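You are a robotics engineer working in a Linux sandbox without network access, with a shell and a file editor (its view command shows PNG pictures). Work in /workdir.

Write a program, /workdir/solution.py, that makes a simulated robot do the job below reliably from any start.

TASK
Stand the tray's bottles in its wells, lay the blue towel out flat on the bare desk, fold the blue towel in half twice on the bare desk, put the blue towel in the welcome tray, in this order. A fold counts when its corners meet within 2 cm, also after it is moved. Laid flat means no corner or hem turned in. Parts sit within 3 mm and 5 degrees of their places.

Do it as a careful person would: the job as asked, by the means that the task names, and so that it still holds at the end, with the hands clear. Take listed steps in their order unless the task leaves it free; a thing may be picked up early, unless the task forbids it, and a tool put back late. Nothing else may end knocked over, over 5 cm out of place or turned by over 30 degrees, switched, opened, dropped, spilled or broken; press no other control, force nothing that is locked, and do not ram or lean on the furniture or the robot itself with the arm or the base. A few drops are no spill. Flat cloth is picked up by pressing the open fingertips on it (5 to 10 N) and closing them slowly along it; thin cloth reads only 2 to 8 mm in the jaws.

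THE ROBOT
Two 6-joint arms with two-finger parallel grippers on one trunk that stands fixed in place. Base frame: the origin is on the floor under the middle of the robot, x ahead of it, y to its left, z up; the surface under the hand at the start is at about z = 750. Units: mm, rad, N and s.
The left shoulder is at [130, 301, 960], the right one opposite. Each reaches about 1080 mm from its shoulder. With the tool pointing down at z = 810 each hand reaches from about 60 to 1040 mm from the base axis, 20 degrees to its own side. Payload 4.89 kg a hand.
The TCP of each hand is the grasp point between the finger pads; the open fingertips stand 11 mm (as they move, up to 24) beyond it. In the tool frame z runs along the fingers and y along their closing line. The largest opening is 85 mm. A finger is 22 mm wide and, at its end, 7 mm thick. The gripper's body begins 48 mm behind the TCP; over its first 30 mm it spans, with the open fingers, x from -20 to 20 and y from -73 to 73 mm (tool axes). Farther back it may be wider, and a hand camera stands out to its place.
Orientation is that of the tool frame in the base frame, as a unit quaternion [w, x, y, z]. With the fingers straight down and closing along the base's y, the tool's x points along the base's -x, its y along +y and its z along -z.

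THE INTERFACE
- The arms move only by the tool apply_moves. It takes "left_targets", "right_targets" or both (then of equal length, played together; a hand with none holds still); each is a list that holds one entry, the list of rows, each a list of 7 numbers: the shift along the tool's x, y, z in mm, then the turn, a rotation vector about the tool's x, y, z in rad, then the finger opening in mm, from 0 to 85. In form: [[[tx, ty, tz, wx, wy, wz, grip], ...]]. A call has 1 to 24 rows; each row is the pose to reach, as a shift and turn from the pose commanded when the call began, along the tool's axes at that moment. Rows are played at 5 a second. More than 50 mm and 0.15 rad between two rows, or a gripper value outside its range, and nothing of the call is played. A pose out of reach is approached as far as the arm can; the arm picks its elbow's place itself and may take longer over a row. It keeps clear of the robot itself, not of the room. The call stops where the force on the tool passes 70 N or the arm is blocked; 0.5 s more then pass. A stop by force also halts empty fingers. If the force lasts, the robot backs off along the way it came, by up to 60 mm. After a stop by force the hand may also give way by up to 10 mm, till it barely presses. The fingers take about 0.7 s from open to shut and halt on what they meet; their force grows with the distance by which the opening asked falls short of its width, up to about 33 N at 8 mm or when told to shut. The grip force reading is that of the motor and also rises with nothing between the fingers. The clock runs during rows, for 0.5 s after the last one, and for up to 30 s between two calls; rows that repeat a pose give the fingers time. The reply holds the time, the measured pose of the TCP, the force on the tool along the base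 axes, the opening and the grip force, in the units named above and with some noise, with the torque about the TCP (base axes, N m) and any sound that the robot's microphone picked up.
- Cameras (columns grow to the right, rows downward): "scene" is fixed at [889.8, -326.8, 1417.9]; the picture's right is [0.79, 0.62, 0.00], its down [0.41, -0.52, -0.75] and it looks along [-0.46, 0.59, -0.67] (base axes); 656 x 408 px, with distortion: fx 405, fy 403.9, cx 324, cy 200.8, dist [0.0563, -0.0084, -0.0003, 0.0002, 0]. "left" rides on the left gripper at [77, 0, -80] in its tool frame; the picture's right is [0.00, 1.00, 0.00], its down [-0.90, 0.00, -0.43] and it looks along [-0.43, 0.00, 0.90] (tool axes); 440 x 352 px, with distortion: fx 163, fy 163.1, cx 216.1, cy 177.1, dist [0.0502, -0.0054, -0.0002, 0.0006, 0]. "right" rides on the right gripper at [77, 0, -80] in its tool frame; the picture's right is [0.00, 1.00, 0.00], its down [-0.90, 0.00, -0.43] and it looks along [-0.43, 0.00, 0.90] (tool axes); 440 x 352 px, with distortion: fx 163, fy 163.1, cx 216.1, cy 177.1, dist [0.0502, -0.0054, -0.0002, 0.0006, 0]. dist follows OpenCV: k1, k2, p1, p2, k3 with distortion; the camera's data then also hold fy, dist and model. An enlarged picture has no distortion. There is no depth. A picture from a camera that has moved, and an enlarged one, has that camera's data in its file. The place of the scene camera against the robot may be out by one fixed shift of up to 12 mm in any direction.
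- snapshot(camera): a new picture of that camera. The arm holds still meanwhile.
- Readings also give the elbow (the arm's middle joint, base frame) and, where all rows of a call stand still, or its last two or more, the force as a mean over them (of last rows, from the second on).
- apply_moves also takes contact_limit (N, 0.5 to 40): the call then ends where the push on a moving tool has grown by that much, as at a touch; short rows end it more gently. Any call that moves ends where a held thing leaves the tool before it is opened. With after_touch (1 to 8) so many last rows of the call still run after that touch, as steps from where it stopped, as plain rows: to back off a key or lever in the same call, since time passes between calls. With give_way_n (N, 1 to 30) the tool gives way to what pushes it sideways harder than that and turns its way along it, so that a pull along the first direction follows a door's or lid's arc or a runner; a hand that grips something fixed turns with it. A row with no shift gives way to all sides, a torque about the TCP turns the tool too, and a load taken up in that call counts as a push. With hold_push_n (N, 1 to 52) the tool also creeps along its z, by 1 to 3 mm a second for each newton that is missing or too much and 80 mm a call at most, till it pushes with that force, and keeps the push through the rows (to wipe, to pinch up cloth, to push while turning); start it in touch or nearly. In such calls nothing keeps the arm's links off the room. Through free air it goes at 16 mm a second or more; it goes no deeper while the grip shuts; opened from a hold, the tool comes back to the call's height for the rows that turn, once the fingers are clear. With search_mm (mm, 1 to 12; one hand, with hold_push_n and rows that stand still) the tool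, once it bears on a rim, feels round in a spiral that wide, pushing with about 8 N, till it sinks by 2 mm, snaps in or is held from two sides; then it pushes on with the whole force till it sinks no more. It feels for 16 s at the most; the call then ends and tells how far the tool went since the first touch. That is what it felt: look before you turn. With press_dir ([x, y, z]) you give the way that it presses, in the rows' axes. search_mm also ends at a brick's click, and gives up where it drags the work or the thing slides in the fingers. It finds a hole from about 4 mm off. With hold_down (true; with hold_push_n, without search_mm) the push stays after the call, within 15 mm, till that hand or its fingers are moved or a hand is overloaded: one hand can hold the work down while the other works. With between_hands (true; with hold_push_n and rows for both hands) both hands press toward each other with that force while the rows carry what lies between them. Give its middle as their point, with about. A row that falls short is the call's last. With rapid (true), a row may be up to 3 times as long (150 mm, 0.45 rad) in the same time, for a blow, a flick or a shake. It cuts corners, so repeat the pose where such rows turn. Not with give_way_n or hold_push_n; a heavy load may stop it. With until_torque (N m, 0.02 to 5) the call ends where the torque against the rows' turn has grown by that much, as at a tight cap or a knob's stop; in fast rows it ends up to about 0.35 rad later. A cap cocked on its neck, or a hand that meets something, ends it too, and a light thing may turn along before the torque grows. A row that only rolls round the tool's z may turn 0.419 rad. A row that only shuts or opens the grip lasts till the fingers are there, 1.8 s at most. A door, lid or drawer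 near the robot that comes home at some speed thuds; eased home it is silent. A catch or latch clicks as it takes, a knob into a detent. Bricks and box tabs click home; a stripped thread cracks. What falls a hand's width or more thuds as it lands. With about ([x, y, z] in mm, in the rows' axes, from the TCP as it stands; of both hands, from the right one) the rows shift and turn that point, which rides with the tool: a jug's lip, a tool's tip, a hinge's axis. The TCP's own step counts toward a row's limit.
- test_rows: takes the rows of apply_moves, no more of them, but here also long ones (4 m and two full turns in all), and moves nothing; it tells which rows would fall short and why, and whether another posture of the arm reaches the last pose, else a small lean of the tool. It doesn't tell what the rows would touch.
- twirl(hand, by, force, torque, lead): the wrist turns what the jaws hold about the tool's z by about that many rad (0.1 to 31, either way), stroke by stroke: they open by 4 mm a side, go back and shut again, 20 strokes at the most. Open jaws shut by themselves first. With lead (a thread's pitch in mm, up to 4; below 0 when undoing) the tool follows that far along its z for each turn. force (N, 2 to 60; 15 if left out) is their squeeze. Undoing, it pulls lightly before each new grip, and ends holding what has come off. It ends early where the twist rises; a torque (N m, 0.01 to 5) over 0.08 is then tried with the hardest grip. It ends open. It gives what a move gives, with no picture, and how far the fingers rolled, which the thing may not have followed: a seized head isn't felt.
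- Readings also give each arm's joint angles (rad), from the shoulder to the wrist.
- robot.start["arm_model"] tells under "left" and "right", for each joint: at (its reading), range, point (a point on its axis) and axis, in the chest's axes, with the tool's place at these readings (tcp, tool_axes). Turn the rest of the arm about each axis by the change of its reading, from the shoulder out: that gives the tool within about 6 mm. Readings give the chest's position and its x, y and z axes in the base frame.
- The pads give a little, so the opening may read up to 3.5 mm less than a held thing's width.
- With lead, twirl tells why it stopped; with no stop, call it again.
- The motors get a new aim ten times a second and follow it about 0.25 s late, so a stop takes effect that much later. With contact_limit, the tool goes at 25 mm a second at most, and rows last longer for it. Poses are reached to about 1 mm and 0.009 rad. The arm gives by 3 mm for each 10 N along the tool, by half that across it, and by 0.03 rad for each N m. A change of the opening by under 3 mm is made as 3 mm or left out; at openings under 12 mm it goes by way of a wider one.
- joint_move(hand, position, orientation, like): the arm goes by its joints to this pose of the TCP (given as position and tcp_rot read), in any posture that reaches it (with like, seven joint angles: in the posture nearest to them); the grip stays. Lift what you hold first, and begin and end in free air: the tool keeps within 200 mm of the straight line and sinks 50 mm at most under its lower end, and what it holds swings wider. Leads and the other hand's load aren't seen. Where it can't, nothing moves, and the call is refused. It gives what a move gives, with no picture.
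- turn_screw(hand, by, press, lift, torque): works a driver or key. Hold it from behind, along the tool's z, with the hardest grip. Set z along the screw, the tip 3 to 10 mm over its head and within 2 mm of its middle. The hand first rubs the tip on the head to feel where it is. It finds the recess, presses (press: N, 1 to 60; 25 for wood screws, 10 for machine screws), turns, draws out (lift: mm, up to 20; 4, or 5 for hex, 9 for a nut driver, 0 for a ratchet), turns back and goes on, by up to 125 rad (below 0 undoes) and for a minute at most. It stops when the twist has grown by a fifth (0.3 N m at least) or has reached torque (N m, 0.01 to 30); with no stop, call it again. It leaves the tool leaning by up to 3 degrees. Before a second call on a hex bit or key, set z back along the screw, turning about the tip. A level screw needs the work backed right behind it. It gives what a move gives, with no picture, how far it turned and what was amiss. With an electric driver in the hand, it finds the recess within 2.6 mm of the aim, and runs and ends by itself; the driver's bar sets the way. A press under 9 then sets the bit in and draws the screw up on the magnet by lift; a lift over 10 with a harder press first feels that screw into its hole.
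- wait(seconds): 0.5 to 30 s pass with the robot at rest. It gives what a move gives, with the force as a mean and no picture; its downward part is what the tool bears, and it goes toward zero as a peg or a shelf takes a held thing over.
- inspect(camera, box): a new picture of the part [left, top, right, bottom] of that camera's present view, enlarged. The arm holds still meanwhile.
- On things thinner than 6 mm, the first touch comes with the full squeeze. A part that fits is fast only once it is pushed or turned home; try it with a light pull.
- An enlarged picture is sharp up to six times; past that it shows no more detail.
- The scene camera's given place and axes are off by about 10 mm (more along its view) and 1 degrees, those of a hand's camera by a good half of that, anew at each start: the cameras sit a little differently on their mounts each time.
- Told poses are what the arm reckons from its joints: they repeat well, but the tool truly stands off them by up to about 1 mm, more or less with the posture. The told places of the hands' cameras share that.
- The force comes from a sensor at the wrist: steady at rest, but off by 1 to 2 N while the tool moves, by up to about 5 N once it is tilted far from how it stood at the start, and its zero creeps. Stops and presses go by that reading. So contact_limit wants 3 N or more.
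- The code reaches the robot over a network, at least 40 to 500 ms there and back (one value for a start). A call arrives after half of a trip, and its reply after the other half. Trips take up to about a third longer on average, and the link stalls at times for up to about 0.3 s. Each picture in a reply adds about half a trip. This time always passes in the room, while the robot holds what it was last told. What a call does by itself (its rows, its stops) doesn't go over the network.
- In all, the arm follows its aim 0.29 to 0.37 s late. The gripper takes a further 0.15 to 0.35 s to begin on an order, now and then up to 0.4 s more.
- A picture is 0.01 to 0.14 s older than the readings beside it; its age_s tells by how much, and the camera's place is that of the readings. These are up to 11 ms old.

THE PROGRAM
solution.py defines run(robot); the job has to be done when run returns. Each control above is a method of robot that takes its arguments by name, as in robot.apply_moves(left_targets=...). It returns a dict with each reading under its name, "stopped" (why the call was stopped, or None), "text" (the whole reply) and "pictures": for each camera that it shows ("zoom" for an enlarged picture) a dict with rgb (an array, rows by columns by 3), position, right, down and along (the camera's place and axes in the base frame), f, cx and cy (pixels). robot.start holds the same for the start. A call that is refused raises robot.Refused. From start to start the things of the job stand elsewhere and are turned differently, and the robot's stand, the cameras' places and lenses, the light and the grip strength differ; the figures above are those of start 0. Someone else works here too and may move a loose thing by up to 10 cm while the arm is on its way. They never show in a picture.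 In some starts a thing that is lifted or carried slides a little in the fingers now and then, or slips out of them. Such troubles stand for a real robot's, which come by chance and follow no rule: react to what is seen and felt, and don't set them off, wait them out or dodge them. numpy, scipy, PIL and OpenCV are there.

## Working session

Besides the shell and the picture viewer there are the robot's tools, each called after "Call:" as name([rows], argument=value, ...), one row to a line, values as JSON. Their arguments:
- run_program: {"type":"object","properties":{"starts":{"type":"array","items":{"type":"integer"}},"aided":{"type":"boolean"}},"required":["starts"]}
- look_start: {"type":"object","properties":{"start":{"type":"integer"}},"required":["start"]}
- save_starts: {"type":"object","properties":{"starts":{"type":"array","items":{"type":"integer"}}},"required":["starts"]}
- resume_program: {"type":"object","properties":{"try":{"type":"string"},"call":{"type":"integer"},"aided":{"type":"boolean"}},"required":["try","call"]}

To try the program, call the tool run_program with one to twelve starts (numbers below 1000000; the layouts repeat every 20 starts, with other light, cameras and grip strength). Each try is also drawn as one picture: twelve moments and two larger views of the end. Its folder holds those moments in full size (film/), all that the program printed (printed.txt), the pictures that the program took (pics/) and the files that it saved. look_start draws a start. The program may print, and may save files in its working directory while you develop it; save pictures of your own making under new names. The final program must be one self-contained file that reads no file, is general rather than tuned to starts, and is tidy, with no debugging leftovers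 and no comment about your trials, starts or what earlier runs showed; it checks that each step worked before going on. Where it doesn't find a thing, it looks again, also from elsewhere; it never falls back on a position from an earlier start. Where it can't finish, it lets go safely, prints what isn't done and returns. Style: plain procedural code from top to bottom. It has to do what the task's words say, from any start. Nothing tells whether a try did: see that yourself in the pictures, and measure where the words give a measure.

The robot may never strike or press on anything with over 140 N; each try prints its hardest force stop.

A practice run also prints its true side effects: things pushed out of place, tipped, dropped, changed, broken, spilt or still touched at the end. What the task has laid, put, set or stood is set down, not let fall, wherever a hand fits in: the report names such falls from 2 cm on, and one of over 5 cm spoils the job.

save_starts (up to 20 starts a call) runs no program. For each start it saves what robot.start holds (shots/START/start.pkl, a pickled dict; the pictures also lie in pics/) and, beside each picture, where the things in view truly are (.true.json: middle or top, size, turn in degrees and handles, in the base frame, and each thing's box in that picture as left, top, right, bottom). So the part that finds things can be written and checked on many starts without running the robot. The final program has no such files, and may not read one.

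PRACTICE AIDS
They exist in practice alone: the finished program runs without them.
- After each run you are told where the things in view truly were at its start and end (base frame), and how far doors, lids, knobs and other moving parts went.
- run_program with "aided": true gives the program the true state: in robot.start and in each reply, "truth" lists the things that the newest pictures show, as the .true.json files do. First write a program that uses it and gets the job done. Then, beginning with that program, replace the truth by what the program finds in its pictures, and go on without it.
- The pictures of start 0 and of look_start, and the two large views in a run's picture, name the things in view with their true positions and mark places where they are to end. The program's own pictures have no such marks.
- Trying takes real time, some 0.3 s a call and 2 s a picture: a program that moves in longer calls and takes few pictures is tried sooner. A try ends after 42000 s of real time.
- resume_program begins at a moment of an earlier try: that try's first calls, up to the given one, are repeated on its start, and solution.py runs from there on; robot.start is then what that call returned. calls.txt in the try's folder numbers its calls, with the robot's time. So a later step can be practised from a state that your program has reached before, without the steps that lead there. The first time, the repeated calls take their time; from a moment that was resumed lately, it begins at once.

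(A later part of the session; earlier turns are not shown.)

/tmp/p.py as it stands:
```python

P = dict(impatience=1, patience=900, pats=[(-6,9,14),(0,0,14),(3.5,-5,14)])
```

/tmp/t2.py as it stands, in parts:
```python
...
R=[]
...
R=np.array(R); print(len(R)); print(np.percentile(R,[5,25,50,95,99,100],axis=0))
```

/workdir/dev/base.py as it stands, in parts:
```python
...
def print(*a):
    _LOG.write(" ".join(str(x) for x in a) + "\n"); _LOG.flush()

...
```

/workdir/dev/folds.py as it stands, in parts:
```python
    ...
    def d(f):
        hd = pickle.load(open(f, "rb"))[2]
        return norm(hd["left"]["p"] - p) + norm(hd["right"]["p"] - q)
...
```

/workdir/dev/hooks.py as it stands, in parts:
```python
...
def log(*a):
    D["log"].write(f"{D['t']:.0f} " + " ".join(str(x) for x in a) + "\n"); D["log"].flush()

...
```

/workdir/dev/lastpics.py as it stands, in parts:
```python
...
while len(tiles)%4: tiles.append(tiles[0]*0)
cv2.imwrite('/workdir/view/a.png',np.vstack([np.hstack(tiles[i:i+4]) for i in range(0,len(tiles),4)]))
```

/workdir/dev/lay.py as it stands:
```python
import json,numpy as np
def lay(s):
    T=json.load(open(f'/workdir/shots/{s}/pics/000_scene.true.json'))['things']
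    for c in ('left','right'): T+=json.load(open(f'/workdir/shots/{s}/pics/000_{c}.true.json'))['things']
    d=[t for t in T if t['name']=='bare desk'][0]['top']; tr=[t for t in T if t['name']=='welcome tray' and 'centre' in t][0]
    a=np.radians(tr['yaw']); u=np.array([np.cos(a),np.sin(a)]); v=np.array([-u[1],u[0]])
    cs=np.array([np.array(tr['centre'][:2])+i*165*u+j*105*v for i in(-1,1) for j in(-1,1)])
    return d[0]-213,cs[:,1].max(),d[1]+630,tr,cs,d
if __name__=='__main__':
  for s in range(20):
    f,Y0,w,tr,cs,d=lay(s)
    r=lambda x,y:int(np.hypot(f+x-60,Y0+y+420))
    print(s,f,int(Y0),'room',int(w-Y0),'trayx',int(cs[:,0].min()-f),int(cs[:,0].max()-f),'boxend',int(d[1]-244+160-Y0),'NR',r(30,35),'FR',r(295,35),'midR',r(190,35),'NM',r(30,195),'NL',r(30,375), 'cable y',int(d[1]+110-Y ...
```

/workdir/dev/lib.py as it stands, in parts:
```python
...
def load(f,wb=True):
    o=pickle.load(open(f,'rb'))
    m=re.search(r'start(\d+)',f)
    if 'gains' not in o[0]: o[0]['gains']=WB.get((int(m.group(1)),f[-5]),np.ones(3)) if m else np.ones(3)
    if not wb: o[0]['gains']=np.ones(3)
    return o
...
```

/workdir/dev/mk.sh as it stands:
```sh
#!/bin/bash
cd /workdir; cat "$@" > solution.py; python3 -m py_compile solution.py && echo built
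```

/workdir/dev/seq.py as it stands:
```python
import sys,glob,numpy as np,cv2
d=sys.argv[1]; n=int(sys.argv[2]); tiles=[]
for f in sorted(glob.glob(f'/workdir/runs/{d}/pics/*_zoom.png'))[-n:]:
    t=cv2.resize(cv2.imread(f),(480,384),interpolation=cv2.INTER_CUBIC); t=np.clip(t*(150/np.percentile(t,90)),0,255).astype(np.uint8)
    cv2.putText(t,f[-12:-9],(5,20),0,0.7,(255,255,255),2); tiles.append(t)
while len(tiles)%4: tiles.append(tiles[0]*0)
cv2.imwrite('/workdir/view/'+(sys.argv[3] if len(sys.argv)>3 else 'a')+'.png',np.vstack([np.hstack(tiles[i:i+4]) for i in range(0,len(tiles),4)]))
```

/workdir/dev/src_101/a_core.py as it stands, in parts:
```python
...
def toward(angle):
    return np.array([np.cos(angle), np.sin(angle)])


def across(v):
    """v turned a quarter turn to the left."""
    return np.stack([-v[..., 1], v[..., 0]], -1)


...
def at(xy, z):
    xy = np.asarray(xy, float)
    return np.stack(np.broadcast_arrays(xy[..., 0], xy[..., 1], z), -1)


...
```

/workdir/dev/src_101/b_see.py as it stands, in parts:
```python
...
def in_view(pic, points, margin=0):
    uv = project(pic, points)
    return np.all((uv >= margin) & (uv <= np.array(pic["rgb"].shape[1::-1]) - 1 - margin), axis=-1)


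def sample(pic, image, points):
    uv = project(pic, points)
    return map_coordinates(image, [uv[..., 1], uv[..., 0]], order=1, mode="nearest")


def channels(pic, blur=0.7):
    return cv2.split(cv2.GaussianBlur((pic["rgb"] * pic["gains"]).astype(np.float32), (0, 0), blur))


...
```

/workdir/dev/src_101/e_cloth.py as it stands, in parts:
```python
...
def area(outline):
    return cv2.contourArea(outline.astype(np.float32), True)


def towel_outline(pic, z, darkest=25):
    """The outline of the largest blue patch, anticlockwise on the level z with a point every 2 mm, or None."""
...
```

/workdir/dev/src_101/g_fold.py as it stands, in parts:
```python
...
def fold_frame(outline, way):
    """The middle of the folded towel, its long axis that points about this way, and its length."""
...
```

```bash
cd /workdir && cat > dev/draws.py <<'E'
import glob,re,ast,numpy as np,sys
rows=[]
for run in sys.argv[1:]:
  for f in sorted(glob.glob('/workdir/runs/'+run+'*/log.txt')):
    L=[l for l in open(f) if ' STACK ' in l or ' top layer ' in l or '===' in l or ' lag ' in l]
    for a,g,b,c in zip(L,L[1:],L[2:],L[3:]):
        if ' top layer ' in b and ' STACK ' in a and ' STACK ' in c and 'true' in a:
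            A,C=[np.array(ast.literal_eval(re.search(r'true (\[\[.*?\]\])',x).group(1))) for x in (a,c)]
            F=ast.literal_eval(b[b.rindex('['):]); sh=np.array(re.search(r'lag \[(.*?)\]',g).group(1).split(),float)
            m=re.search(r' l\[-?\d+,-?\d+,(\d+)\]o=([\d.-]+)',b)
            p=lambda X:str((X-X[0])[1:].T.tolist()).replace(' ','')
            print(f.split('/')[3].replace('_start','-'),'lag',sh[::-1],'z',m.group(1),'o',m.group(2),'F',F[2],p(A),p(C))
E
python3 dev/draws.py 098 099 100; sed -n 150,260p dev/hooks.py; grep -n "def dev_stack" -A22 dev/*.py | head -60; cat dev/b.sh
```

```text
099-421 lag [22.  3.] z 792 o 3.2 F 1.3 [[-4,-9,-24],[-8,-10,-2]] [[-3,-9,-10],[-8,-10,-7]]
099-421 lag [ 9. -4.] z 793 o 4.3 F 3.1 [[-3,-9,-10],[-8,-10,-7]] [[-4,-2,-11],[-9,-6,-6]]
099-421 lag [ 9. -1.] z 791 o 6.0 F 2.1 [[-4,-2,-11],[-9,-6,-6]] [[-4,2,-5],[-8,-2,-5]]
099-422 lag [25.  3.] z 792 o 5.1 F 2.2 [[-3,-10,-23],[-5,-5,3]] [[-4,-9,-7],[-6,-7,-5]]
099-425 lag [26. -4.] z 792 o 4.3 F 1.8 [[-4,-1,-19],[-3,-1,2]] [[-4,0,-1],[-3,-3,2]]
099-427 lag [ 28. -10.] z 791 o 4.1 F 2.1 [[-7,-35,-12],[-14,-17,-12]] [[-7,-11,-17],[-15,-12,-7]]
099-427 lag [11.  1.] z 792 o 5.2 F 1.2 [[-7,-11,-17],[-15,-12,-7]] [[-6,-4,-14],[-15,-11,-11]]
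099-429 lag [24. -6.] z 792 o 3.8 F 1.9 [[-2,-1,-18],[-5,-5,0]] [[-2,-2,3],[-5,-6,1]]
099-430 lag [21.  6.] z 792 o 4.4 F 0.9 [[-4,-4,-20],[-7,-2,6]] [[-3,-3,-6],[-6,-2,-5]]
099-433 lag [25.  6.] z 792 o 3.2 F 3.3 [[-4,-2,-24],[-8,-5,3]] [[-5,-2,-4],[-9,-6,-6]]
099-437 lag [19. -4.] z 791 o 5.0 F 1.4 [[-3,-5,-21],[-8,-6,-6]] [[-4,-4,-9],[-8,-6,-4]]
099-437 lag [24. -7.] z 792 o 3.6 F 2.3 [[-2,0,-18],[-6,-8,-3]] [[-1,0,4],[-7,-8,6]]
099-437 lag [-7.  8.] z 792 o 4.0 F 2.6 [[-1,0,4],[-7,-8,6]] [[-1,1,-5],[-7,-8,-6]]
099-438 lag [24. -1.] z 792 o 3.2 F 2.9 [[-4,-6,-26],[-12,-15,-8]] [[-4,-6,-6],[-12,-16,-8]]
099-439 lag [8. 4.] z 792 o 4.2 F 0.8 [[2,11,-4],[-5,5,5]] [[2,10,-1],[-5,9,3]]
099-457 lag [30. -6.] z 793 o 3.6 F 3.4 [[-4,-5,-25],[-7,-5,-1]] [[-4,-4,-2],[-6,-4,3]]
099-458 lag [20.  4.] z 792 o 4.8 F 3.3 [[-2,-4,-17],[-9,-8,0]] [[-2,-3,-4],[-8,-8,-8]]
100-440 lag [18.  3.] z 792 o 4.1 F 2.1 [[-1,1,-15],[-7,-5,0]] [[0,2,-2],[-6,-5,-5]]
100-442 lag [23.  9.] z 792 o 4.8 F 1.6 [[-6,-6,-22],[-7,1,7]] [[-6,-6,-10],[-6,2,-4]]
100-443 lag [20.  1.] z 792 o 3.6 F 2.7 [[-1,-3,-17],[-6,-4,3]] [[0,-1,-4],[-6,-4,-4]]
100-444 lag [19. -0.] z 792 o 3.6 F 2.1 [[-2,-1,-16],[-4,-3,3]] [[-1,0,-3],[-5,-3,-1]]
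100-448 lag [20.  2.] z 792 o 3.6 F 2.2 [[-2,-2,-15],[-4,-2,6]] [[-1,0,-1],[-4,-2,1]]
100-451 lag [18.  1.] z 792 o 5.2 F 2.0 [[0,-1,-16],[-5,-5,1]] [[0,-1,-5],[-5,-5,-4]]
100-452 lag [21.  4.] z 792 o 4.8 F 1.3 [[1,0,-16],[-7,-5,1]] [[1,0,-2],[-7,-5,-6]]
100-455 lag [19.  2.] z 792 o 4.4 F 2.6 [[-1,-3,-14],[-4,-3,3]] [[-2,-3,-4],[-5,-4,-4]]
100-477 lag [21. -3.] z 792 o 4.4 F 2.4 [[0,0,-20],[-5,-9,-3]] [[0,-1,-3],[-5,-9,-1]]
100-478 lag [27. -2.] z 792 o 3.7 F 3.0 [[-5,-8,-28],[-13,-16,-9]] [[-5,-8,-6],[-11,-16,-5]]
dev/folds.py:14:def dev_stack(base, top, way, floor):
dev/folds.py-15-    A = np.c_[way, across(way)]
dev/folds.py-16-    out = ""
dev/folds.py-17-    if truth("blue towel"):
dev/folds.py-18-        c = np.array(truth("blue towel")[0]["own_corners"]); c = c[np.argsort(c[:, 2])]
dev/folds.py-19-        out = f"true {((c[:, :2] - base) @ A).round().astype(int).tolist()} z {(c[:, 2] - floor).round().astype(int).tolist()} XY {norm(c[:, None, :2] - c[:, :2]).max():.0f} 3D {norm(c[:, None] - c).max():.0f}"
dev/folds.py-20-    log("STACK", ((top - base) @ A).round().astype(int).tolist(), out)
dev/folds.py-21-
dev/folds.py-22-def dev_begin(robot):
dev/folds.py-23-    globals()["PATIENCE"] = P.get("patience", PATIENCE)
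dev/folds.py-24-    D["impatience"] = P.get("impatience", 0)
dev/folds.py-25-    if not P.get("pkl"):
dev/folds.py-26-        return 0
dev/folds.py-27-    p = np.array(robot.start["left_position"]); q = np.array(robot.start["right_position"])
dev/folds.py-28-    def d(f):
dev/folds.py-29-        hd = pickle.load(open(f, "rb"))[2]
dev/folds.py-30-        return norm(hd["left"]["p"] - p) + norm(hd["right"]["p"] - q)
dev/folds.py-31-    pic, tr, hd, w = pickle.load(open(min(["/workdir/runs/" + f for f in P["pkl"].split()], key=d), "rb"))
dev/folds.py-32-    world.update(w)
dev/folds.py-33-    for h in HANDS:
dev/folds.py-34-        hand[h]["grip"] = 85 if hand[h]["opening"] > 20 else 0
dev/folds.py-35-        hand[h]["fix"] = hd[h]["fix"]
dev/folds.py-36-        hand[h]["gains"] = hd[h].get("gains", np.ones(3))
#!/bin/bash
# dev/b.sh "params" [extra files]
cd /workdir; echo -e "\nP = dict($1)" > /tmp/p.py; shift
dev/mk.sh src/*.py dev/hooks.py dev/folds.py /tmp/p.py "$@"
```

```bash
cd /workdir && for d in dev/src_0{34,35,51,57,69,78,91}; do echo == $d; grep -n "def \|top_layer" $d/g_fold.py | grep -i "top\|even\|stroke\|smooth"; done; ls -lt dev/r_*.py | head -14; sed -n 1,60p dev/r_stroke.py; sed -n 36,80p dev/folds.py
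```

```text
== dev/src_034
== dev/src_035
== dev/src_051
101:def draw_top_layer(corner, way, lag):
== dev/src_057
95:def draw_top_layer(corner, way, lag):
== dev/src_069
112:def top_corner(pic, corner, way, z):
126:def draw_top_layer(corner, way, shift):
142:def stroke_top_layer(corner, way, shift):
156:def bring_corners_together(outline, floor, shift_top_layer, gain):
173:        shift_top_layer(top, way, shift * min(gain, 25 / norm(shift)))
184:def even_out_on_desk():
185:    bring_corners_together(folded_on_desk(), DESK, draw_top_layer, 1.0)
234:def even_out_in_tray():
235:    bring_corners_together(folded_in_tray(), TRAY_FLOOR, stroke_top_layer, 1.3)
== dev/src_078
118:def top_corner(pic, corner, way, z):
132:def draw_top_layer(corner, way, shift, deeper):
166:def stroke_top_layer(corner, way, shift, deeper):
178:def bring_corners_together(outline, floor, shift_top_layer, gain):
198:        shift_top_layer(top, way, shift * min(gain, 25 / gap), deeper)
209:def even_out_on_desk():
210:    bring_corners_together(folded_on_desk(), DESK, draw_top_layer, 1.0)
259:def even_out_in_tray():
260:    bring_corners_together(folded_in_tray(), TRAY_FLOOR, stroke_top_layer, 1.3)
== dev/src_091
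118:def top_corner(pic, corner, way, z):
132:def draw_top_layer(corner, way, shift, deeper):
166:def stroke_top_layer(corner, way, shift, deeper):
193:def bring_corners_together(look, floor, shift_top_layer, gain):
204:        shift_top_layer(top, way, shift * min(gain, 25 / gap), deeper)
215:def even_out_on_desk():
216:    bring_corners_together(folded_on_desk, DESK, draw_top_layer, 1.0)
266:def even_out_in_tray():
267:    bring_corners_together(folded_in_tray, TRAY_FLOOR, stroke_top_layer, 1.3)
-rw-r--r-- 1 agent agent  253 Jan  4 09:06 dev/r_smooth.py
-rw-r--r-- 1 agent agent  257 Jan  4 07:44 dev/r_flat.py
-rw-r--r-- 1 agent agent 1304 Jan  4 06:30 dev/r_knot3.py
-rw-r--r-- 1 agent agent  857 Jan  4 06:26 dev/r_knot2.py
-rw-r--r-- 1 agent agent 1179 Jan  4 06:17 dev/r_knot.py
-rw-r--r-- 1 agent agent 1517 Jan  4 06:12 dev/r_stroke.py
-rw-r--r-- 1 agent agent 1124 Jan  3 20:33 dev/r_pat.py
-rw-r--r-- 1 agent agent  752 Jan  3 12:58 dev/r_q.py
-rw-r--r-- 1 agent agent  554 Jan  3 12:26 dev/r_p.py
-rw-r--r-- 1 agent agent 2280 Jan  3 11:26 dev/r_j.py
-rw-r--r-- 1 agent agent 1109 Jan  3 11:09 dev/r_k.py
-rw-r--r-- 1 agent agent  245 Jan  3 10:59 dev/r_tr.py
-rw-r--r-- 1 agent agent  529 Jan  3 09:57 dev/r_all.py
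-rw-r--r-- 1 agent agent  282 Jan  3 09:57 dev/r_g.py

def rest_force():
    move("left", rest=3)
    return np.array(D["last"]["left_force"])

def run(robot):
    world["robot"] = robot
    read(robot.start)
    dev_begin(robot)
    for a, c, width, length, force in P["seq"]:
        corner, top, way = layer_corners(survey(compartment(), TRAY_FLOOR + 12), TRAY_FLOOR)
        p = at(top + a * way + c * across(way), TRAY_FLOOR + 15 + tip_length(width))
        shift = length * way
        R = upright(p + at(shift, 0), way)
        travel({"left": [rise("left", 880), (at(p, 880), R, width)]})
        move("left", p + 18 * UP)
        f0 = rest_force()
        touch_down("left", TRAY_FLOOR + 10, 3)
        f1 = rest_force() - f0; z1 = hand["left"]["p"][2]
        if P.get("hp"):
            route({"left": [(None, None, None)]}, rest=4, hold_push_n=force)
            f2 = np.array(D["last"]["left_force"]) - f0; z2 = hand["left"]["p"][2]
            route({"left": [(hand["left"]["p"] + at(shift, 0), None, None)]}, speed=30, rest=2, hold_push_n=force)
        else:
            move("left", hand["left"]["p"] + force * UP, rest=3)
            f2 = np.array(D["last"]["left_force"]) - f0; z2 = hand["left"]["p"][2]
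            move("left", hand["left"]["p"] + at(shift, 0), speed=40, rest=3)
        log("stroked", (a, c, width, length, force), "f0", f0.round(1), "touch", f1.round(1), round(z1, 1), "set", f2.round(1), round(z2, 1), "end", (D["last"]["left_force"] - f0).round(1), round(hand["left"]["p"][2], 1))
    layer_corners(folded_in_tray(), TRAY_FLOOR)
        hand[h]["gains"] = hd[h].get("gains", np.ones(3))
    return P["step"]
```

```bash
cd /workdir && cat dev/lib.py | head -60; grep -n "FOLD2\|===\|hold\|pinch" runs/099_start427/log.txt | tail -22; python3 dev/seq.py 101_start507 24 b; tail -75 runs/101_start507/calls.txt | cut -c1-170 | head -10
```

```text
import os,sys,glob,pickle,numpy as np,cv2
sys.path.insert(0,'/workdir/dev')
os.chdir('/tmp')
exec(''.join(open(f).read() for f in sorted(glob.glob('/workdir/src/*.py'))+['/workdir/dev/hooks.py']))
os.chdir('/workdir')
from lay import lay
np.set_printoptions(precision=1,suppress=True,linewidth=200)
import re
WB=pickle.load(open('/workdir/dev/wb.pkl','rb')) if os.path.exists('/workdir/dev/wb.pkl') else {}
def load(f,wb=True):
    o=pickle.load(open(f,'rb'))
    m=re.search(r'start(\d+)',f)
    if 'gains' not in o[0]: o[0]['gains']=WB.get((int(m.group(1)),f[-5]),np.ones(3)) if m else np.ones(3)
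    if not wb: o[0]['gains']=np.ones(3)
    return o
def set_layout(s):
    f,Y0,w,tr,cs,d=lay(s)
    u = toward(np.radians(tr["yaw"])); v = across(u) * np.sign(across(u)[0])
    note_tray(np.array([tr["centre"][:2] + 132 * u + k * 63 * v for k in (-1, 0, 1)]), -u)
    world.update(front=d[0] - 225, wall=d[1] + 642)
143:793 pinch l[183,395,784]o=9.2 r[174,18,782]o=4.1
151:842 pinch l[58,437,785]o=11.6 r[73,56,798]o=35.6
153:852 pinch l[58,437,786]o=11.6 r[74,55,778]o=8.4
161:906 pinch l[200,407,784]o=4.3 r[111,125,800]o=36.4
162:918 pinch l[200,407,784]o=4.3 r[111,125,781]o=4.3
170:980 pinch l[209,492,782]o=3.6 r[124,124,800]o=35.6
172:989 pinch l[209,492,782]o=3.2 r[124,123,780]o=4.1
176:1017 === first_fold 398
181:1036 pinch l[184,407,780]o=4.3 r[176,42,800]o=36.8
183:1049 pinch l[185,407,780]o=4.3 r[175,42,781]o=6.0
184:1061 === second_fold 416
192:1089 pinch l[145,69,780]o=8.4 r[-44,-919,1058]o=85.3
193:1095 hold l[151,371,796]o=7.6 r[-44,-919,1058]o=85.3
194:1099 === even_out_on_desk 430
196:1102 FOLD2 call 432 len 205 widths [148, 157, 155] sides [199, 143, 202, 137] area 0.262 along [-13, -7, 22, -2] across [-11, 4, 6, 1] XY 39 3D 43 z [3, 10, 21, 22]
204:1132 FOLD2 call 444 len 198 widths [148, 156, 153] sides [201, 145, 191, 138] area 0.253 along [-9, -2, 2, 9] across [-8, 6, 3, -1] XY 19 3D 27 z [3, 10, 19, 23]
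212:1161 FOLD2 call 456 len 195 widths [148, 155, 154] sides [199, 146, 194, 137] area 0.250 along [-6, 0, -2, 8] across [-9, 6, 2, 2] XY 18 3D 27 z [3, 10, 18, 23]
218:1178 === stand_bottles 464
220:1187 === put_in_tray 467
222:1194 FOLD2 call 470 len 198 widths [151, 156, 154] sides [198, 146, 184, 145] area 0.252 along [-6, 0, -1, 7] across [-11, 3, 0, 9] XY 24 3D 30 z [3, 10, 16, 20]
227:1219 === stand_bottles 482
230:1229 === even_out_in_tray 486
340 686.9 s inspect
341 691.3 s apply_moves
342 691.4 s inspect
343 696.2 s apply_moves
344 696.3 s inspect
345 697.5 s apply_moves
346 699.1 s apply_moves
347 704.1 s apply_moves
348 709.6 s apply_moves
349 711.1 s wait
```

View /workdir/view/b.png

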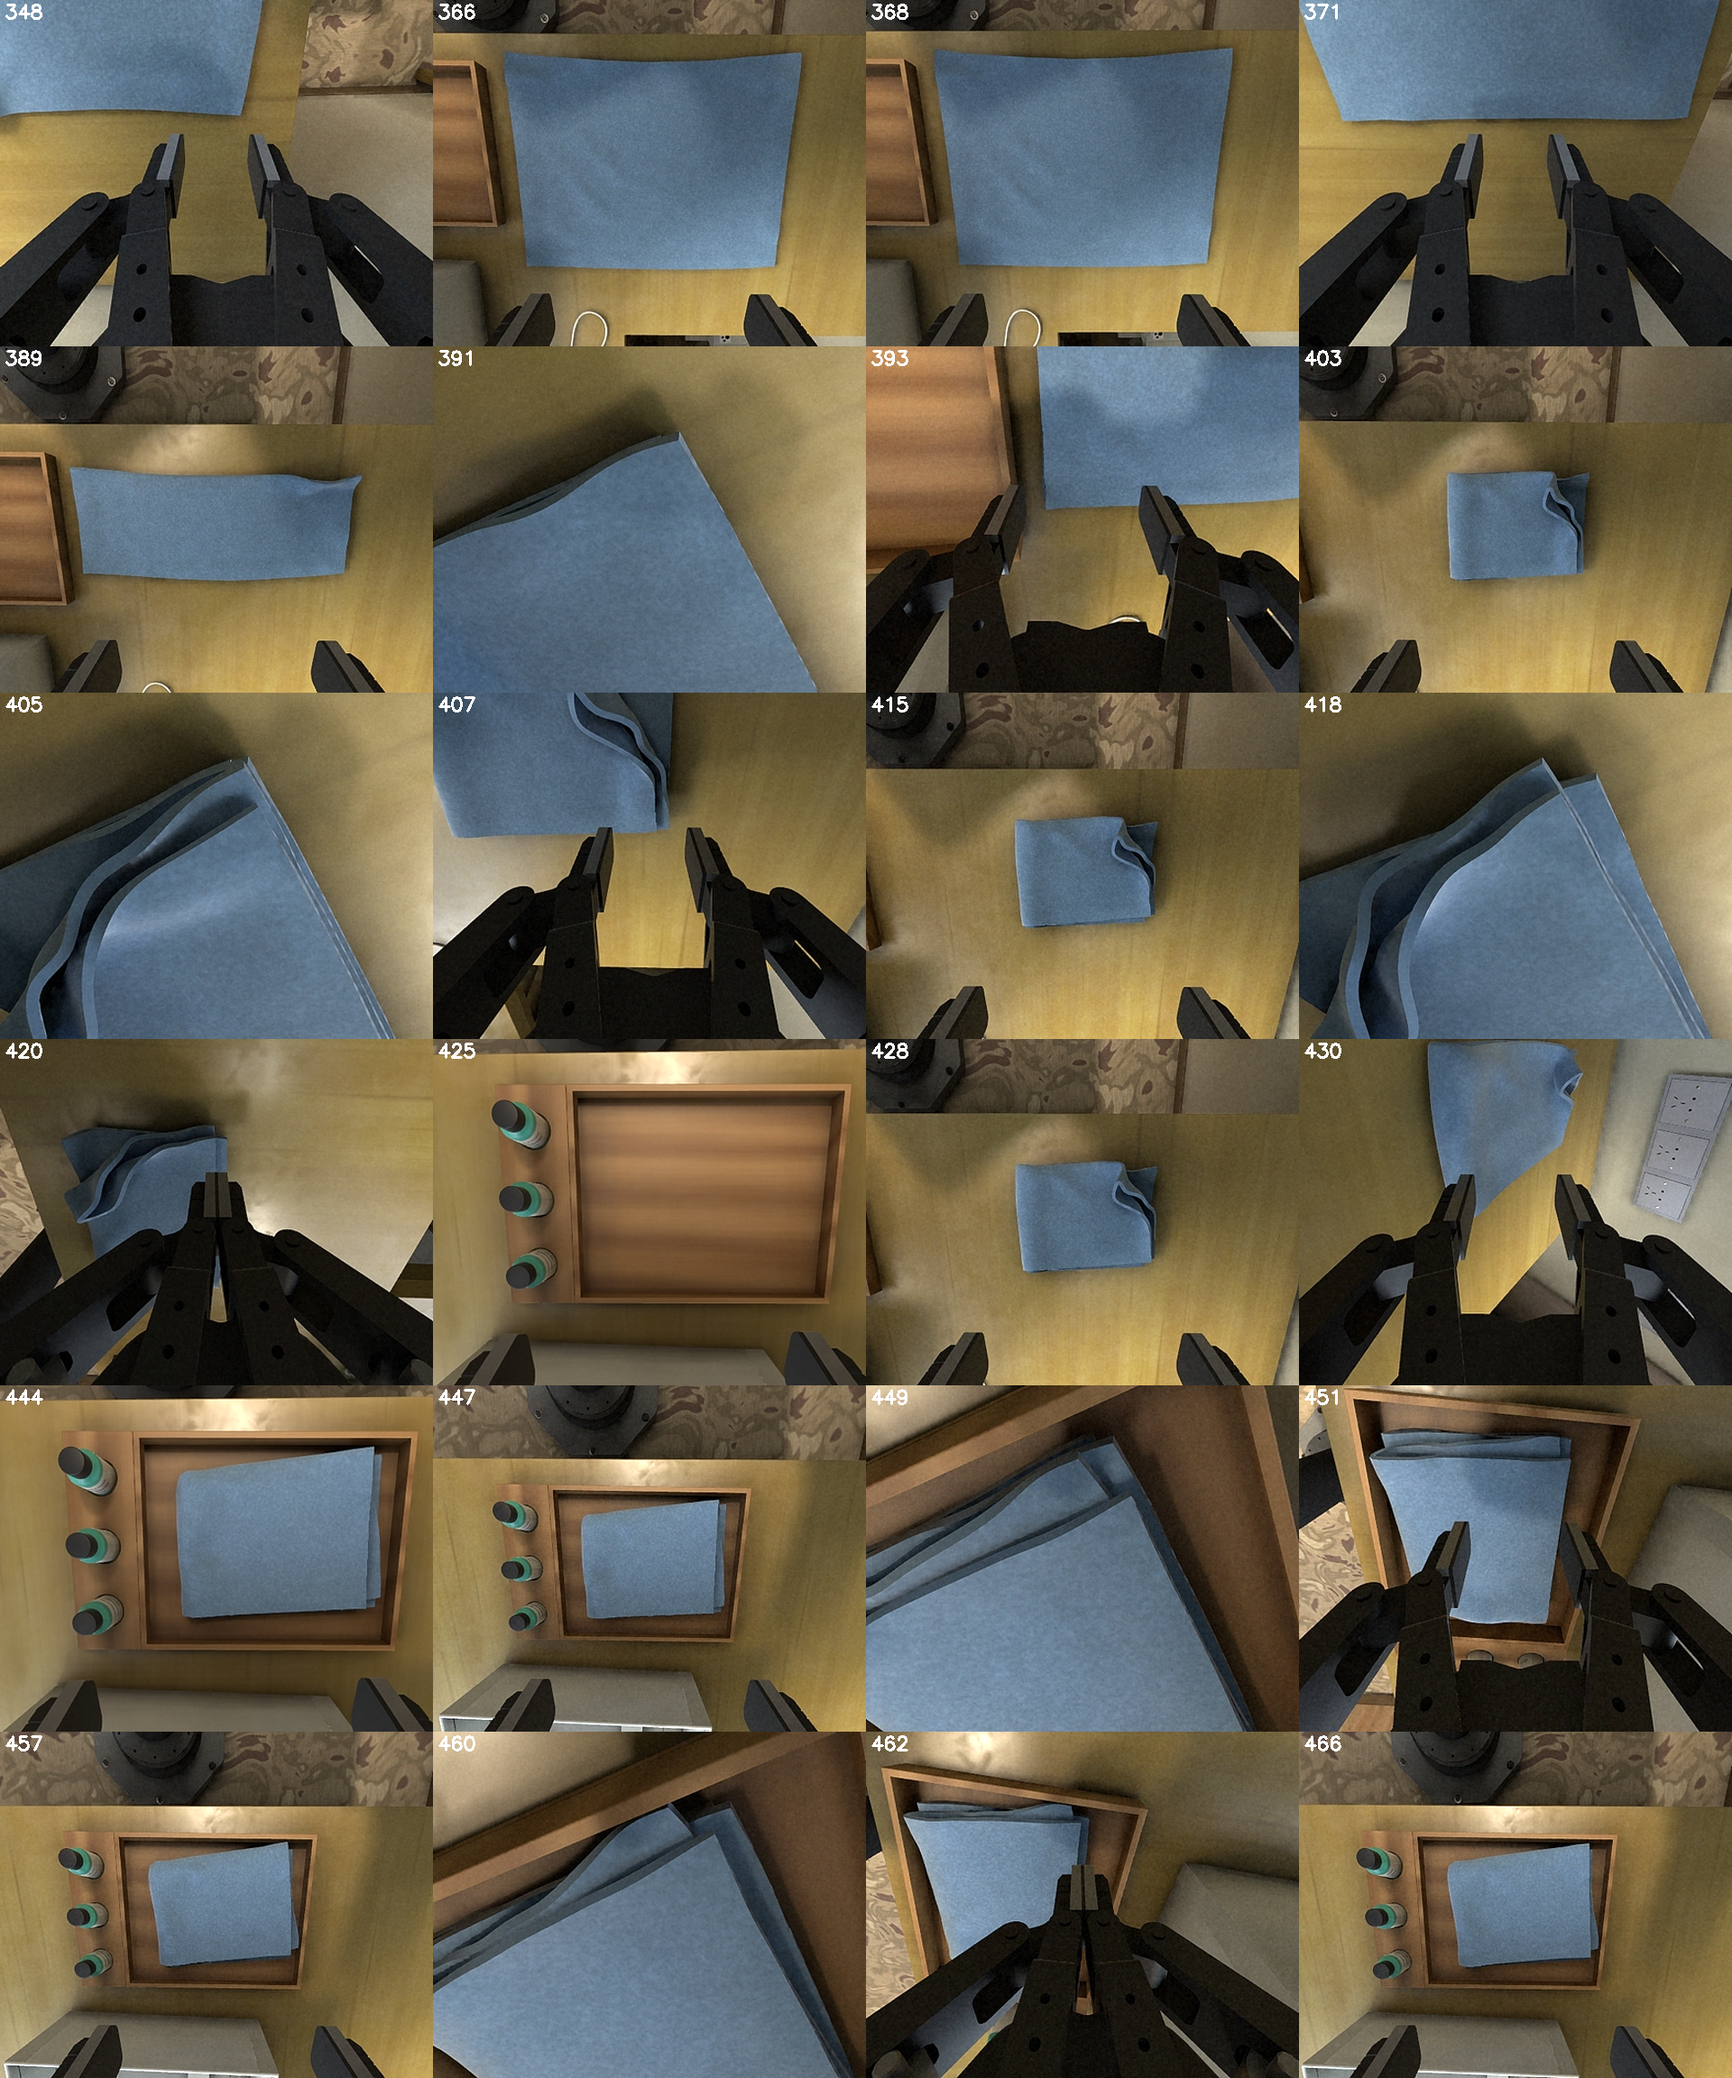

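```bash
cd /workdir && ls runs/101_start507/pics | tail -4; cat runs/101_start507/pics/389_zoom.json | head -50 | tr -d ' \n'; echo; cat > dev/desks.py <<'E'
import sys,glob,json,numpy as np,cv2,pickle
sys.path.insert(0,'/workdir/dev')
from lib import *
out=[]
for run in sys.argv[1:]:
  for d in sorted(glob.glob(f'/workdir/runs/{run}*')):
    seq=[]
    for f in sorted(glob.glob(d+'/pics/*_zoom.png')):
        j=json.load(open(f[:-4]+'.json')); j=j.get('camera',j) if not 'position' in j else j
        if not(1120<j['position'][2]<1260): continue
        pic={k:np.array(v) if isinstance(v,list) else v for k,v in j.items()}
        pic['rgb']=cv2.imread(f)[...,::-1]; pic['gains']=np.ones(3)
        o=towel_outline(pic,760)
        if o is None or not in_view(pic,at(o,760),3).all(): continue
        s=sorted(cv2.minAreaRect(o.astype(np.float32))[1],reverse=True)
        kind='1' if abs(s[0]-399)<20 and abs(s[1]-148)<20 else '2' if abs(s[0]-200)<25 and abs(s[1]-148)<22 and area(o)>0.85*200*148 else '0'
        seq.append((kind,f,pic,o))
    out.append((d,[x for x in seq if x[0]!='0']))
    print(d[-12:],''.join(x[0] for x in seq))
pickle.dump(out,open('/tmp/desks.pkl','wb'))
E
python3 dev/desks.py 094 097 098 099 100 101 2>&1 | tail -80 | column -c 200
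```

```text
462_zoom.json
462_zoom.png
466_zoom.json
466_zoom.png
{"position":[555.2,542.3,1161.5],"right":[0.0005,1.0,-0.0032],"down":[0.9572,0.0005,0.2892],"along":[0.2892,-0.0032,-0.9572],"f":272.8,"cx":214.2,"cy":252.7,"age_s":0.039}bash: column: command not found
```

```bash
cd /workdir && python3 dev/desks.py 094 097 098 099 100 101 2>&1 | tail -80 | paste - - - 
```

```text
094_start201 0000000000122022222	094_start202 0000001222222222	094_start204 000000122222222222
094_start207 0000000010000001222222222	094_start209 000000222222	094_start212 0000012222222
094_start213 00	094_start214 000000122222222	094_start215 000001222222222
094_start217 0000100001222222222	094_start218 00000122222222	094_start219 00000001222222
097_start300 0000012222222	097_start301 0001222222	097_start302 0000012222222
097_start303 000001222222	097_start304 00000122222222	097_start305 0000012222222
097_start312 0000012222222	097_start313 00000000010000000122222222	097_start315 00001222222
097_start316 000001222222	097_start317 000000000012222222	097_start318 00000110000001222222000001222222
098_start400 000001222222	098_start401 00000000000122222222	098_start403 000012222222
098_start406 0000001222222	098_start407 00000001222222	098_start408 00000012222222
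098_start409 00000001222222222222	098_start410 000001222222222222222	098_start411 0000012222222
098_start414 0000012222222	098_start417 00000012222022222	098_start418 00000012222222
099_start421 0000100000000000122222222	099_start422 0000001222222	099_start425 000001100001222222
099_start427 0000000010000001100000122222222	099_start429 000000000000012222222	099_start430 00001222222
099_start433 00000111000011011001222222	099_start437 000000000000000000122202222000012222222	099_start438 000001222222
099_start439 00000001222222	099_start457 000001222222	099_start458 000001222222
100_start440 000001222222	100_start442 0000012222222	100_start443 00000001222222
100_start444 0000001222222	100_start446 0000000000000000001111	100_start448 000001222222
100_start451 000001222222	100_start452 00000110001222222	100_start455 000001222222
100_start456 000001222222	100_start477 00000012222220000000	100_start478 000012222222
101_start500 0000001222000	101_start501 00012222222	101_start506 000001222222
101_start507 000000000000001222222	101_start508 000000000022222	101_start509 0000001222222
101_start510 000001100001222222	101_start511 00000001222222	101_start514 000000000000000
101_start517 000000012222222	101_start518 0000012222222	101_start519 00000000001222222
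```

```bash
cd /workdir && cat > dev/desks2.py <<'E'
import sys; sys.path.insert(0,'/workdir/dev')
from lib import *
out=pickle.load(open('/tmp/desks.pkl','rb')); T=[]
def tile(pic,o,w,label):
    m=o.mean(0); ymax=o[:,1].max()
    g=at(np.stack(np.meshgrid(m[0]+np.arange(-100,100,1.0),ymax+20+np.arange(-w,0,1.0),indexing='ij'),-1),760)
    t=np.stack([sample(pic,pic['rgb'][...,k].astype(np.float32),g) for k in (2,1,0)],-1)
    t=np.clip(t*(170/np.percentile(t,90)),0,255).astype(np.uint8).copy()
    cv2.putText(t,label,(2,12),0,0.45,(255,255,255),1); return t
for d,seq in out:
    for a,b in zip(seq,seq[1:]):
        if a[0]=='1' and b[0]=='2':
            T.append(np.hstack([tile(a[2],a[3],110,d[-12:-9]+'-'+d[-3:]),tile(b[2],b[3],130,'')]))
while len(T)%8: T.append(T[0]*0)
cv2.imwrite('/workdir/view/a.png',np.vstack([np.hstack(T[i:i+8]) for i in range(0,len(T),8)]))
E
python3 dev/desks2.py
```

```text
(no output)
```

View /workdir/view/a.png

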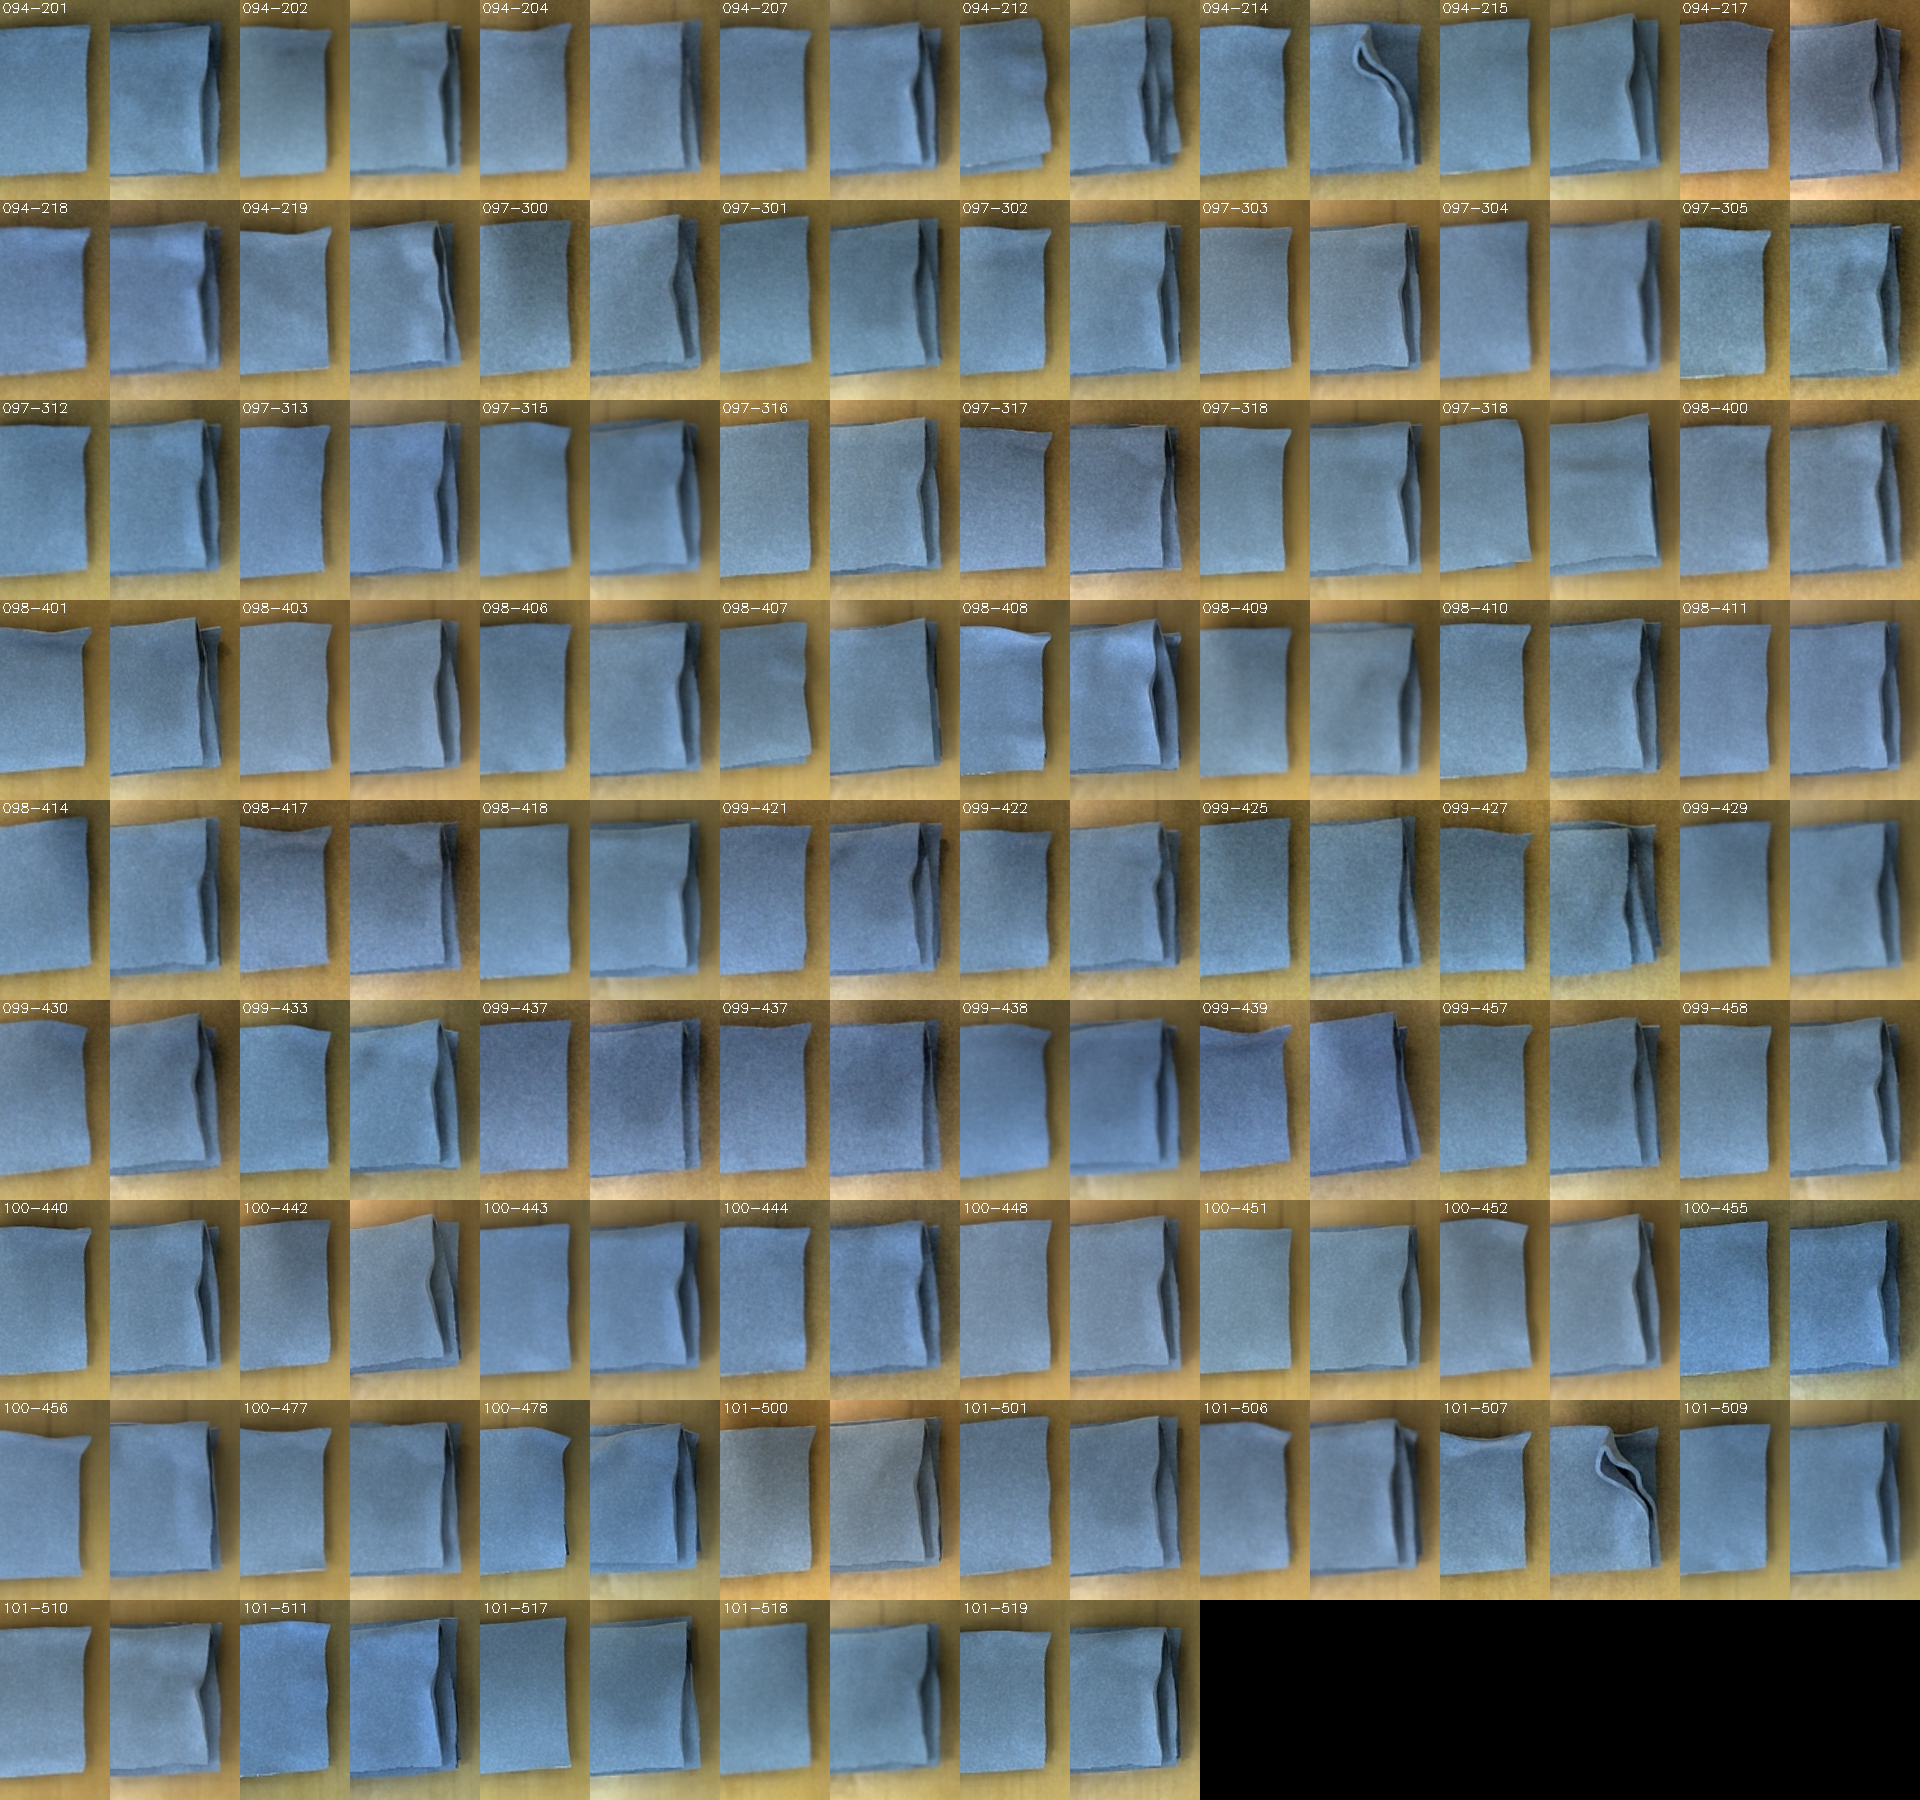

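```bash
cd /workdir && cat > dev/curl.py <<'E'
import sys; sys.path.insert(0,'/workdir/dev')
from lib import *
out=pickle.load(open('/tmp/desks.pkl','rb')); R=[]
def score(pic,o,z):
    way=fold_frame(o,toward(np.pi/2))[1]
    corner=o[np.argmax(o@(way+across(way)))]
    end=(o@way).max()
    pts=corner+np.arange(-90,-36,1.0)[:,None,None]*way-np.arange(14,70,1.0)[:,None]*across(way)
    shade=np.log(sample(pic,channels(pic)[2],at(pts,z))+8)
    g=gaussian_gradient_magnitude(shade,1.5,mode='nearest')
    return np.percentile(g,97),g.max(),(g>0.035).sum()
for d,seq in out:
    for i,(k,f,pic,o) in enumerate(seq):
        if k=='2': R.append((*score(pic,o,762),d[-12:],f[-12:-9],seq[i-1][0]))
R.sort(reverse=True); print(len(R))
for r in R[:22]: print('%.3f %.3f'%r[:2],*r[2:])
print(np.median([r[0] for r in R]))
E
python3 dev/curl.py; grep -n "FOLD2\|===\|STACK\|TRAY" runs/094_start214/log.txt | tail -22 | cut -c1-200; ls runs/094_start214/*.pkl | tail -22 | xargs -n1 basename | tr '\n' ' '
```

```text
491
0.168 0.253 826 094_start214 212 1
0.160 0.386 810 101_start507 403 1
0.151 0.208 688 101_start507 415 2
0.146 0.200 662 101_start507 428 2
0.026 0.035 0 094_start201 316 2
0.025 0.043 28 098_start417 289 2
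0.025 0.039 15 094_start201 301 2
0.024 0.033 0 098_start418 226 1
0.023 0.031 0 097_start318 507 1
0.022 0.029 0 094_start201 288 1
0.021 0.036 2 098_start417 276 1
0.020 0.030 0 101_start511 169 1
0.020 0.026 0 097_start305 195 1
0.019 0.026 0 094_start219 241 1
0.019 0.031 0 094_start218 187 1
0.018 0.029 0 101_start508 256 2
0.017 0.027 0 099_start427 489 1
0.017 0.020 0 098_start408 194 1
0.017 0.034 0 097_start317 329 2
0.017 0.024 0 097_start305 224 2
0.016 0.026 0 097_start305 209 2
0.016 0.020 0 101_start510 295 2
0.0107034715
24:177 === lay_out_flat 101
45:300 === first_fold 147
52:335 === second_fold 163
59:364 === even_out_on_desk 174
61:366 FOLD2 call 176 len 200 widths [148, 149, 153] sides [193, 149, 185, 142] area 0.249 along [-9, -7, 1, 15] across [-3, 2, 5, -4] XY 24 3D 32 z [3, 9, 16, 24]
64:371 STACK [-21, 1] true [[4, 4], [3, -1], [-5, -4], [-20, 4]] z [3, 9, 16, 24] XY 24 3D 32
68:395 FOLD2 call 188 len 195 widths [150, 150, 155] sides [192, 148, 180, 143] area 0.246 along [-5, -3, 4, 4] across [-4, 2, 4, -3] XY 12 3D 21 z [3, 9, 14, 22]
71:400 STACK [-5, 0] true [[3, 3], [2, -2], [-5, -5], [-6, 2]] z [3, 9, 14, 22] XY 12 3D 21
73:411 === stand_bottles 196
75:419 === put_in_tray 199
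77:426 FOLD2 call 202 len 195 widths [150, 150, 154] sides [191, 149, 180, 143] area 0.247 along [-4, -4, 4, 4] across [-6, 0, 5, 1] XY 13 3D 21 z [3, 9, 14, 21]
82:449 === stand_bottles 214
84:457 === even_out_in_tray 217
86:466 TRAY call 220 len 210 widths [152, 149, 154] sides [199, 148, 195, 147] area 0.261 along [-11, -11, 5, 17] across [-6, 0, 2, 3] XY 29 3D 34 z [9, 15, 20, 27]
90:470 STACK [-23, -4] true [[2, 4], [3, -2], [-13, -4], [-25, -5]] z [3, 9, 14, 21] XY 29 3D 34
94:484 TRAY call 230 len 207 widths [149, 148, 154] sides [195, 145, 195, 148] area 0.256 along [1, -6, -1, 7] across [-2, 2, 1, -1] XY 13 3D 19 z [9, 15, 21, 27]
98:488 STACK [-8, 1] true [[-4, 2], [3, -3], [-2, -1], [-10, 0]] z [3, 9, 15, 21] XY 13 3D 19
102:502 TRAY call 240 len 207 widths [149, 148, 154] sides [195, 145, 195, 148] area 0.256 along [3, -7, -1, 6] across [-1, 2, 0, -1] XY 13 3D 18 z [9, 15, 21, 27]
106:507 STACK [-8, 1] true [[-6, 1], [3, -2], [-3, 0], [-9, 1]] z [3, 9, 15, 21] XY 13 3D 18
110:520 TRAY call 250 len 205 widths [149, 148, 154] sides [191, 146, 193, 142] area 0.255 along [8, -6, -4, 2] across [0, 2, 0, -2] XY 14 3D 20 z [9, 15, 20, 28]
114:525 STACK [-1, 2] true [[-9, -1], [5, -3], [3, -1], [-2, 2]] z [3, 9, 14, 22] XY 14 3D 20
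117:540 TRAY call 260 len 205 widths [150, 148, 154] sides [189, 146, 192, 145] area 0.255 along [8, -6, -4, 2] across [0, 1, -1, 0] XY 14 3D 20 z [9, 9, 20, 27]
178_l.pkl 180_l.pkl 188_l.pkl 190_l.pkl 192_l.pkl 199_r.pkl 202_l.pkl 204_l.pkl 217_r.pkl 220_l.pkl 222_l.pkl 224_l.pkl 230_l.pkl 232_l.pkl 234_l.pkl 240_l.pkl 242_l.pkl 244_l.pkl 250_l.pkl 252_l.pkl 254_l.pkl 260_l.pkl 
```

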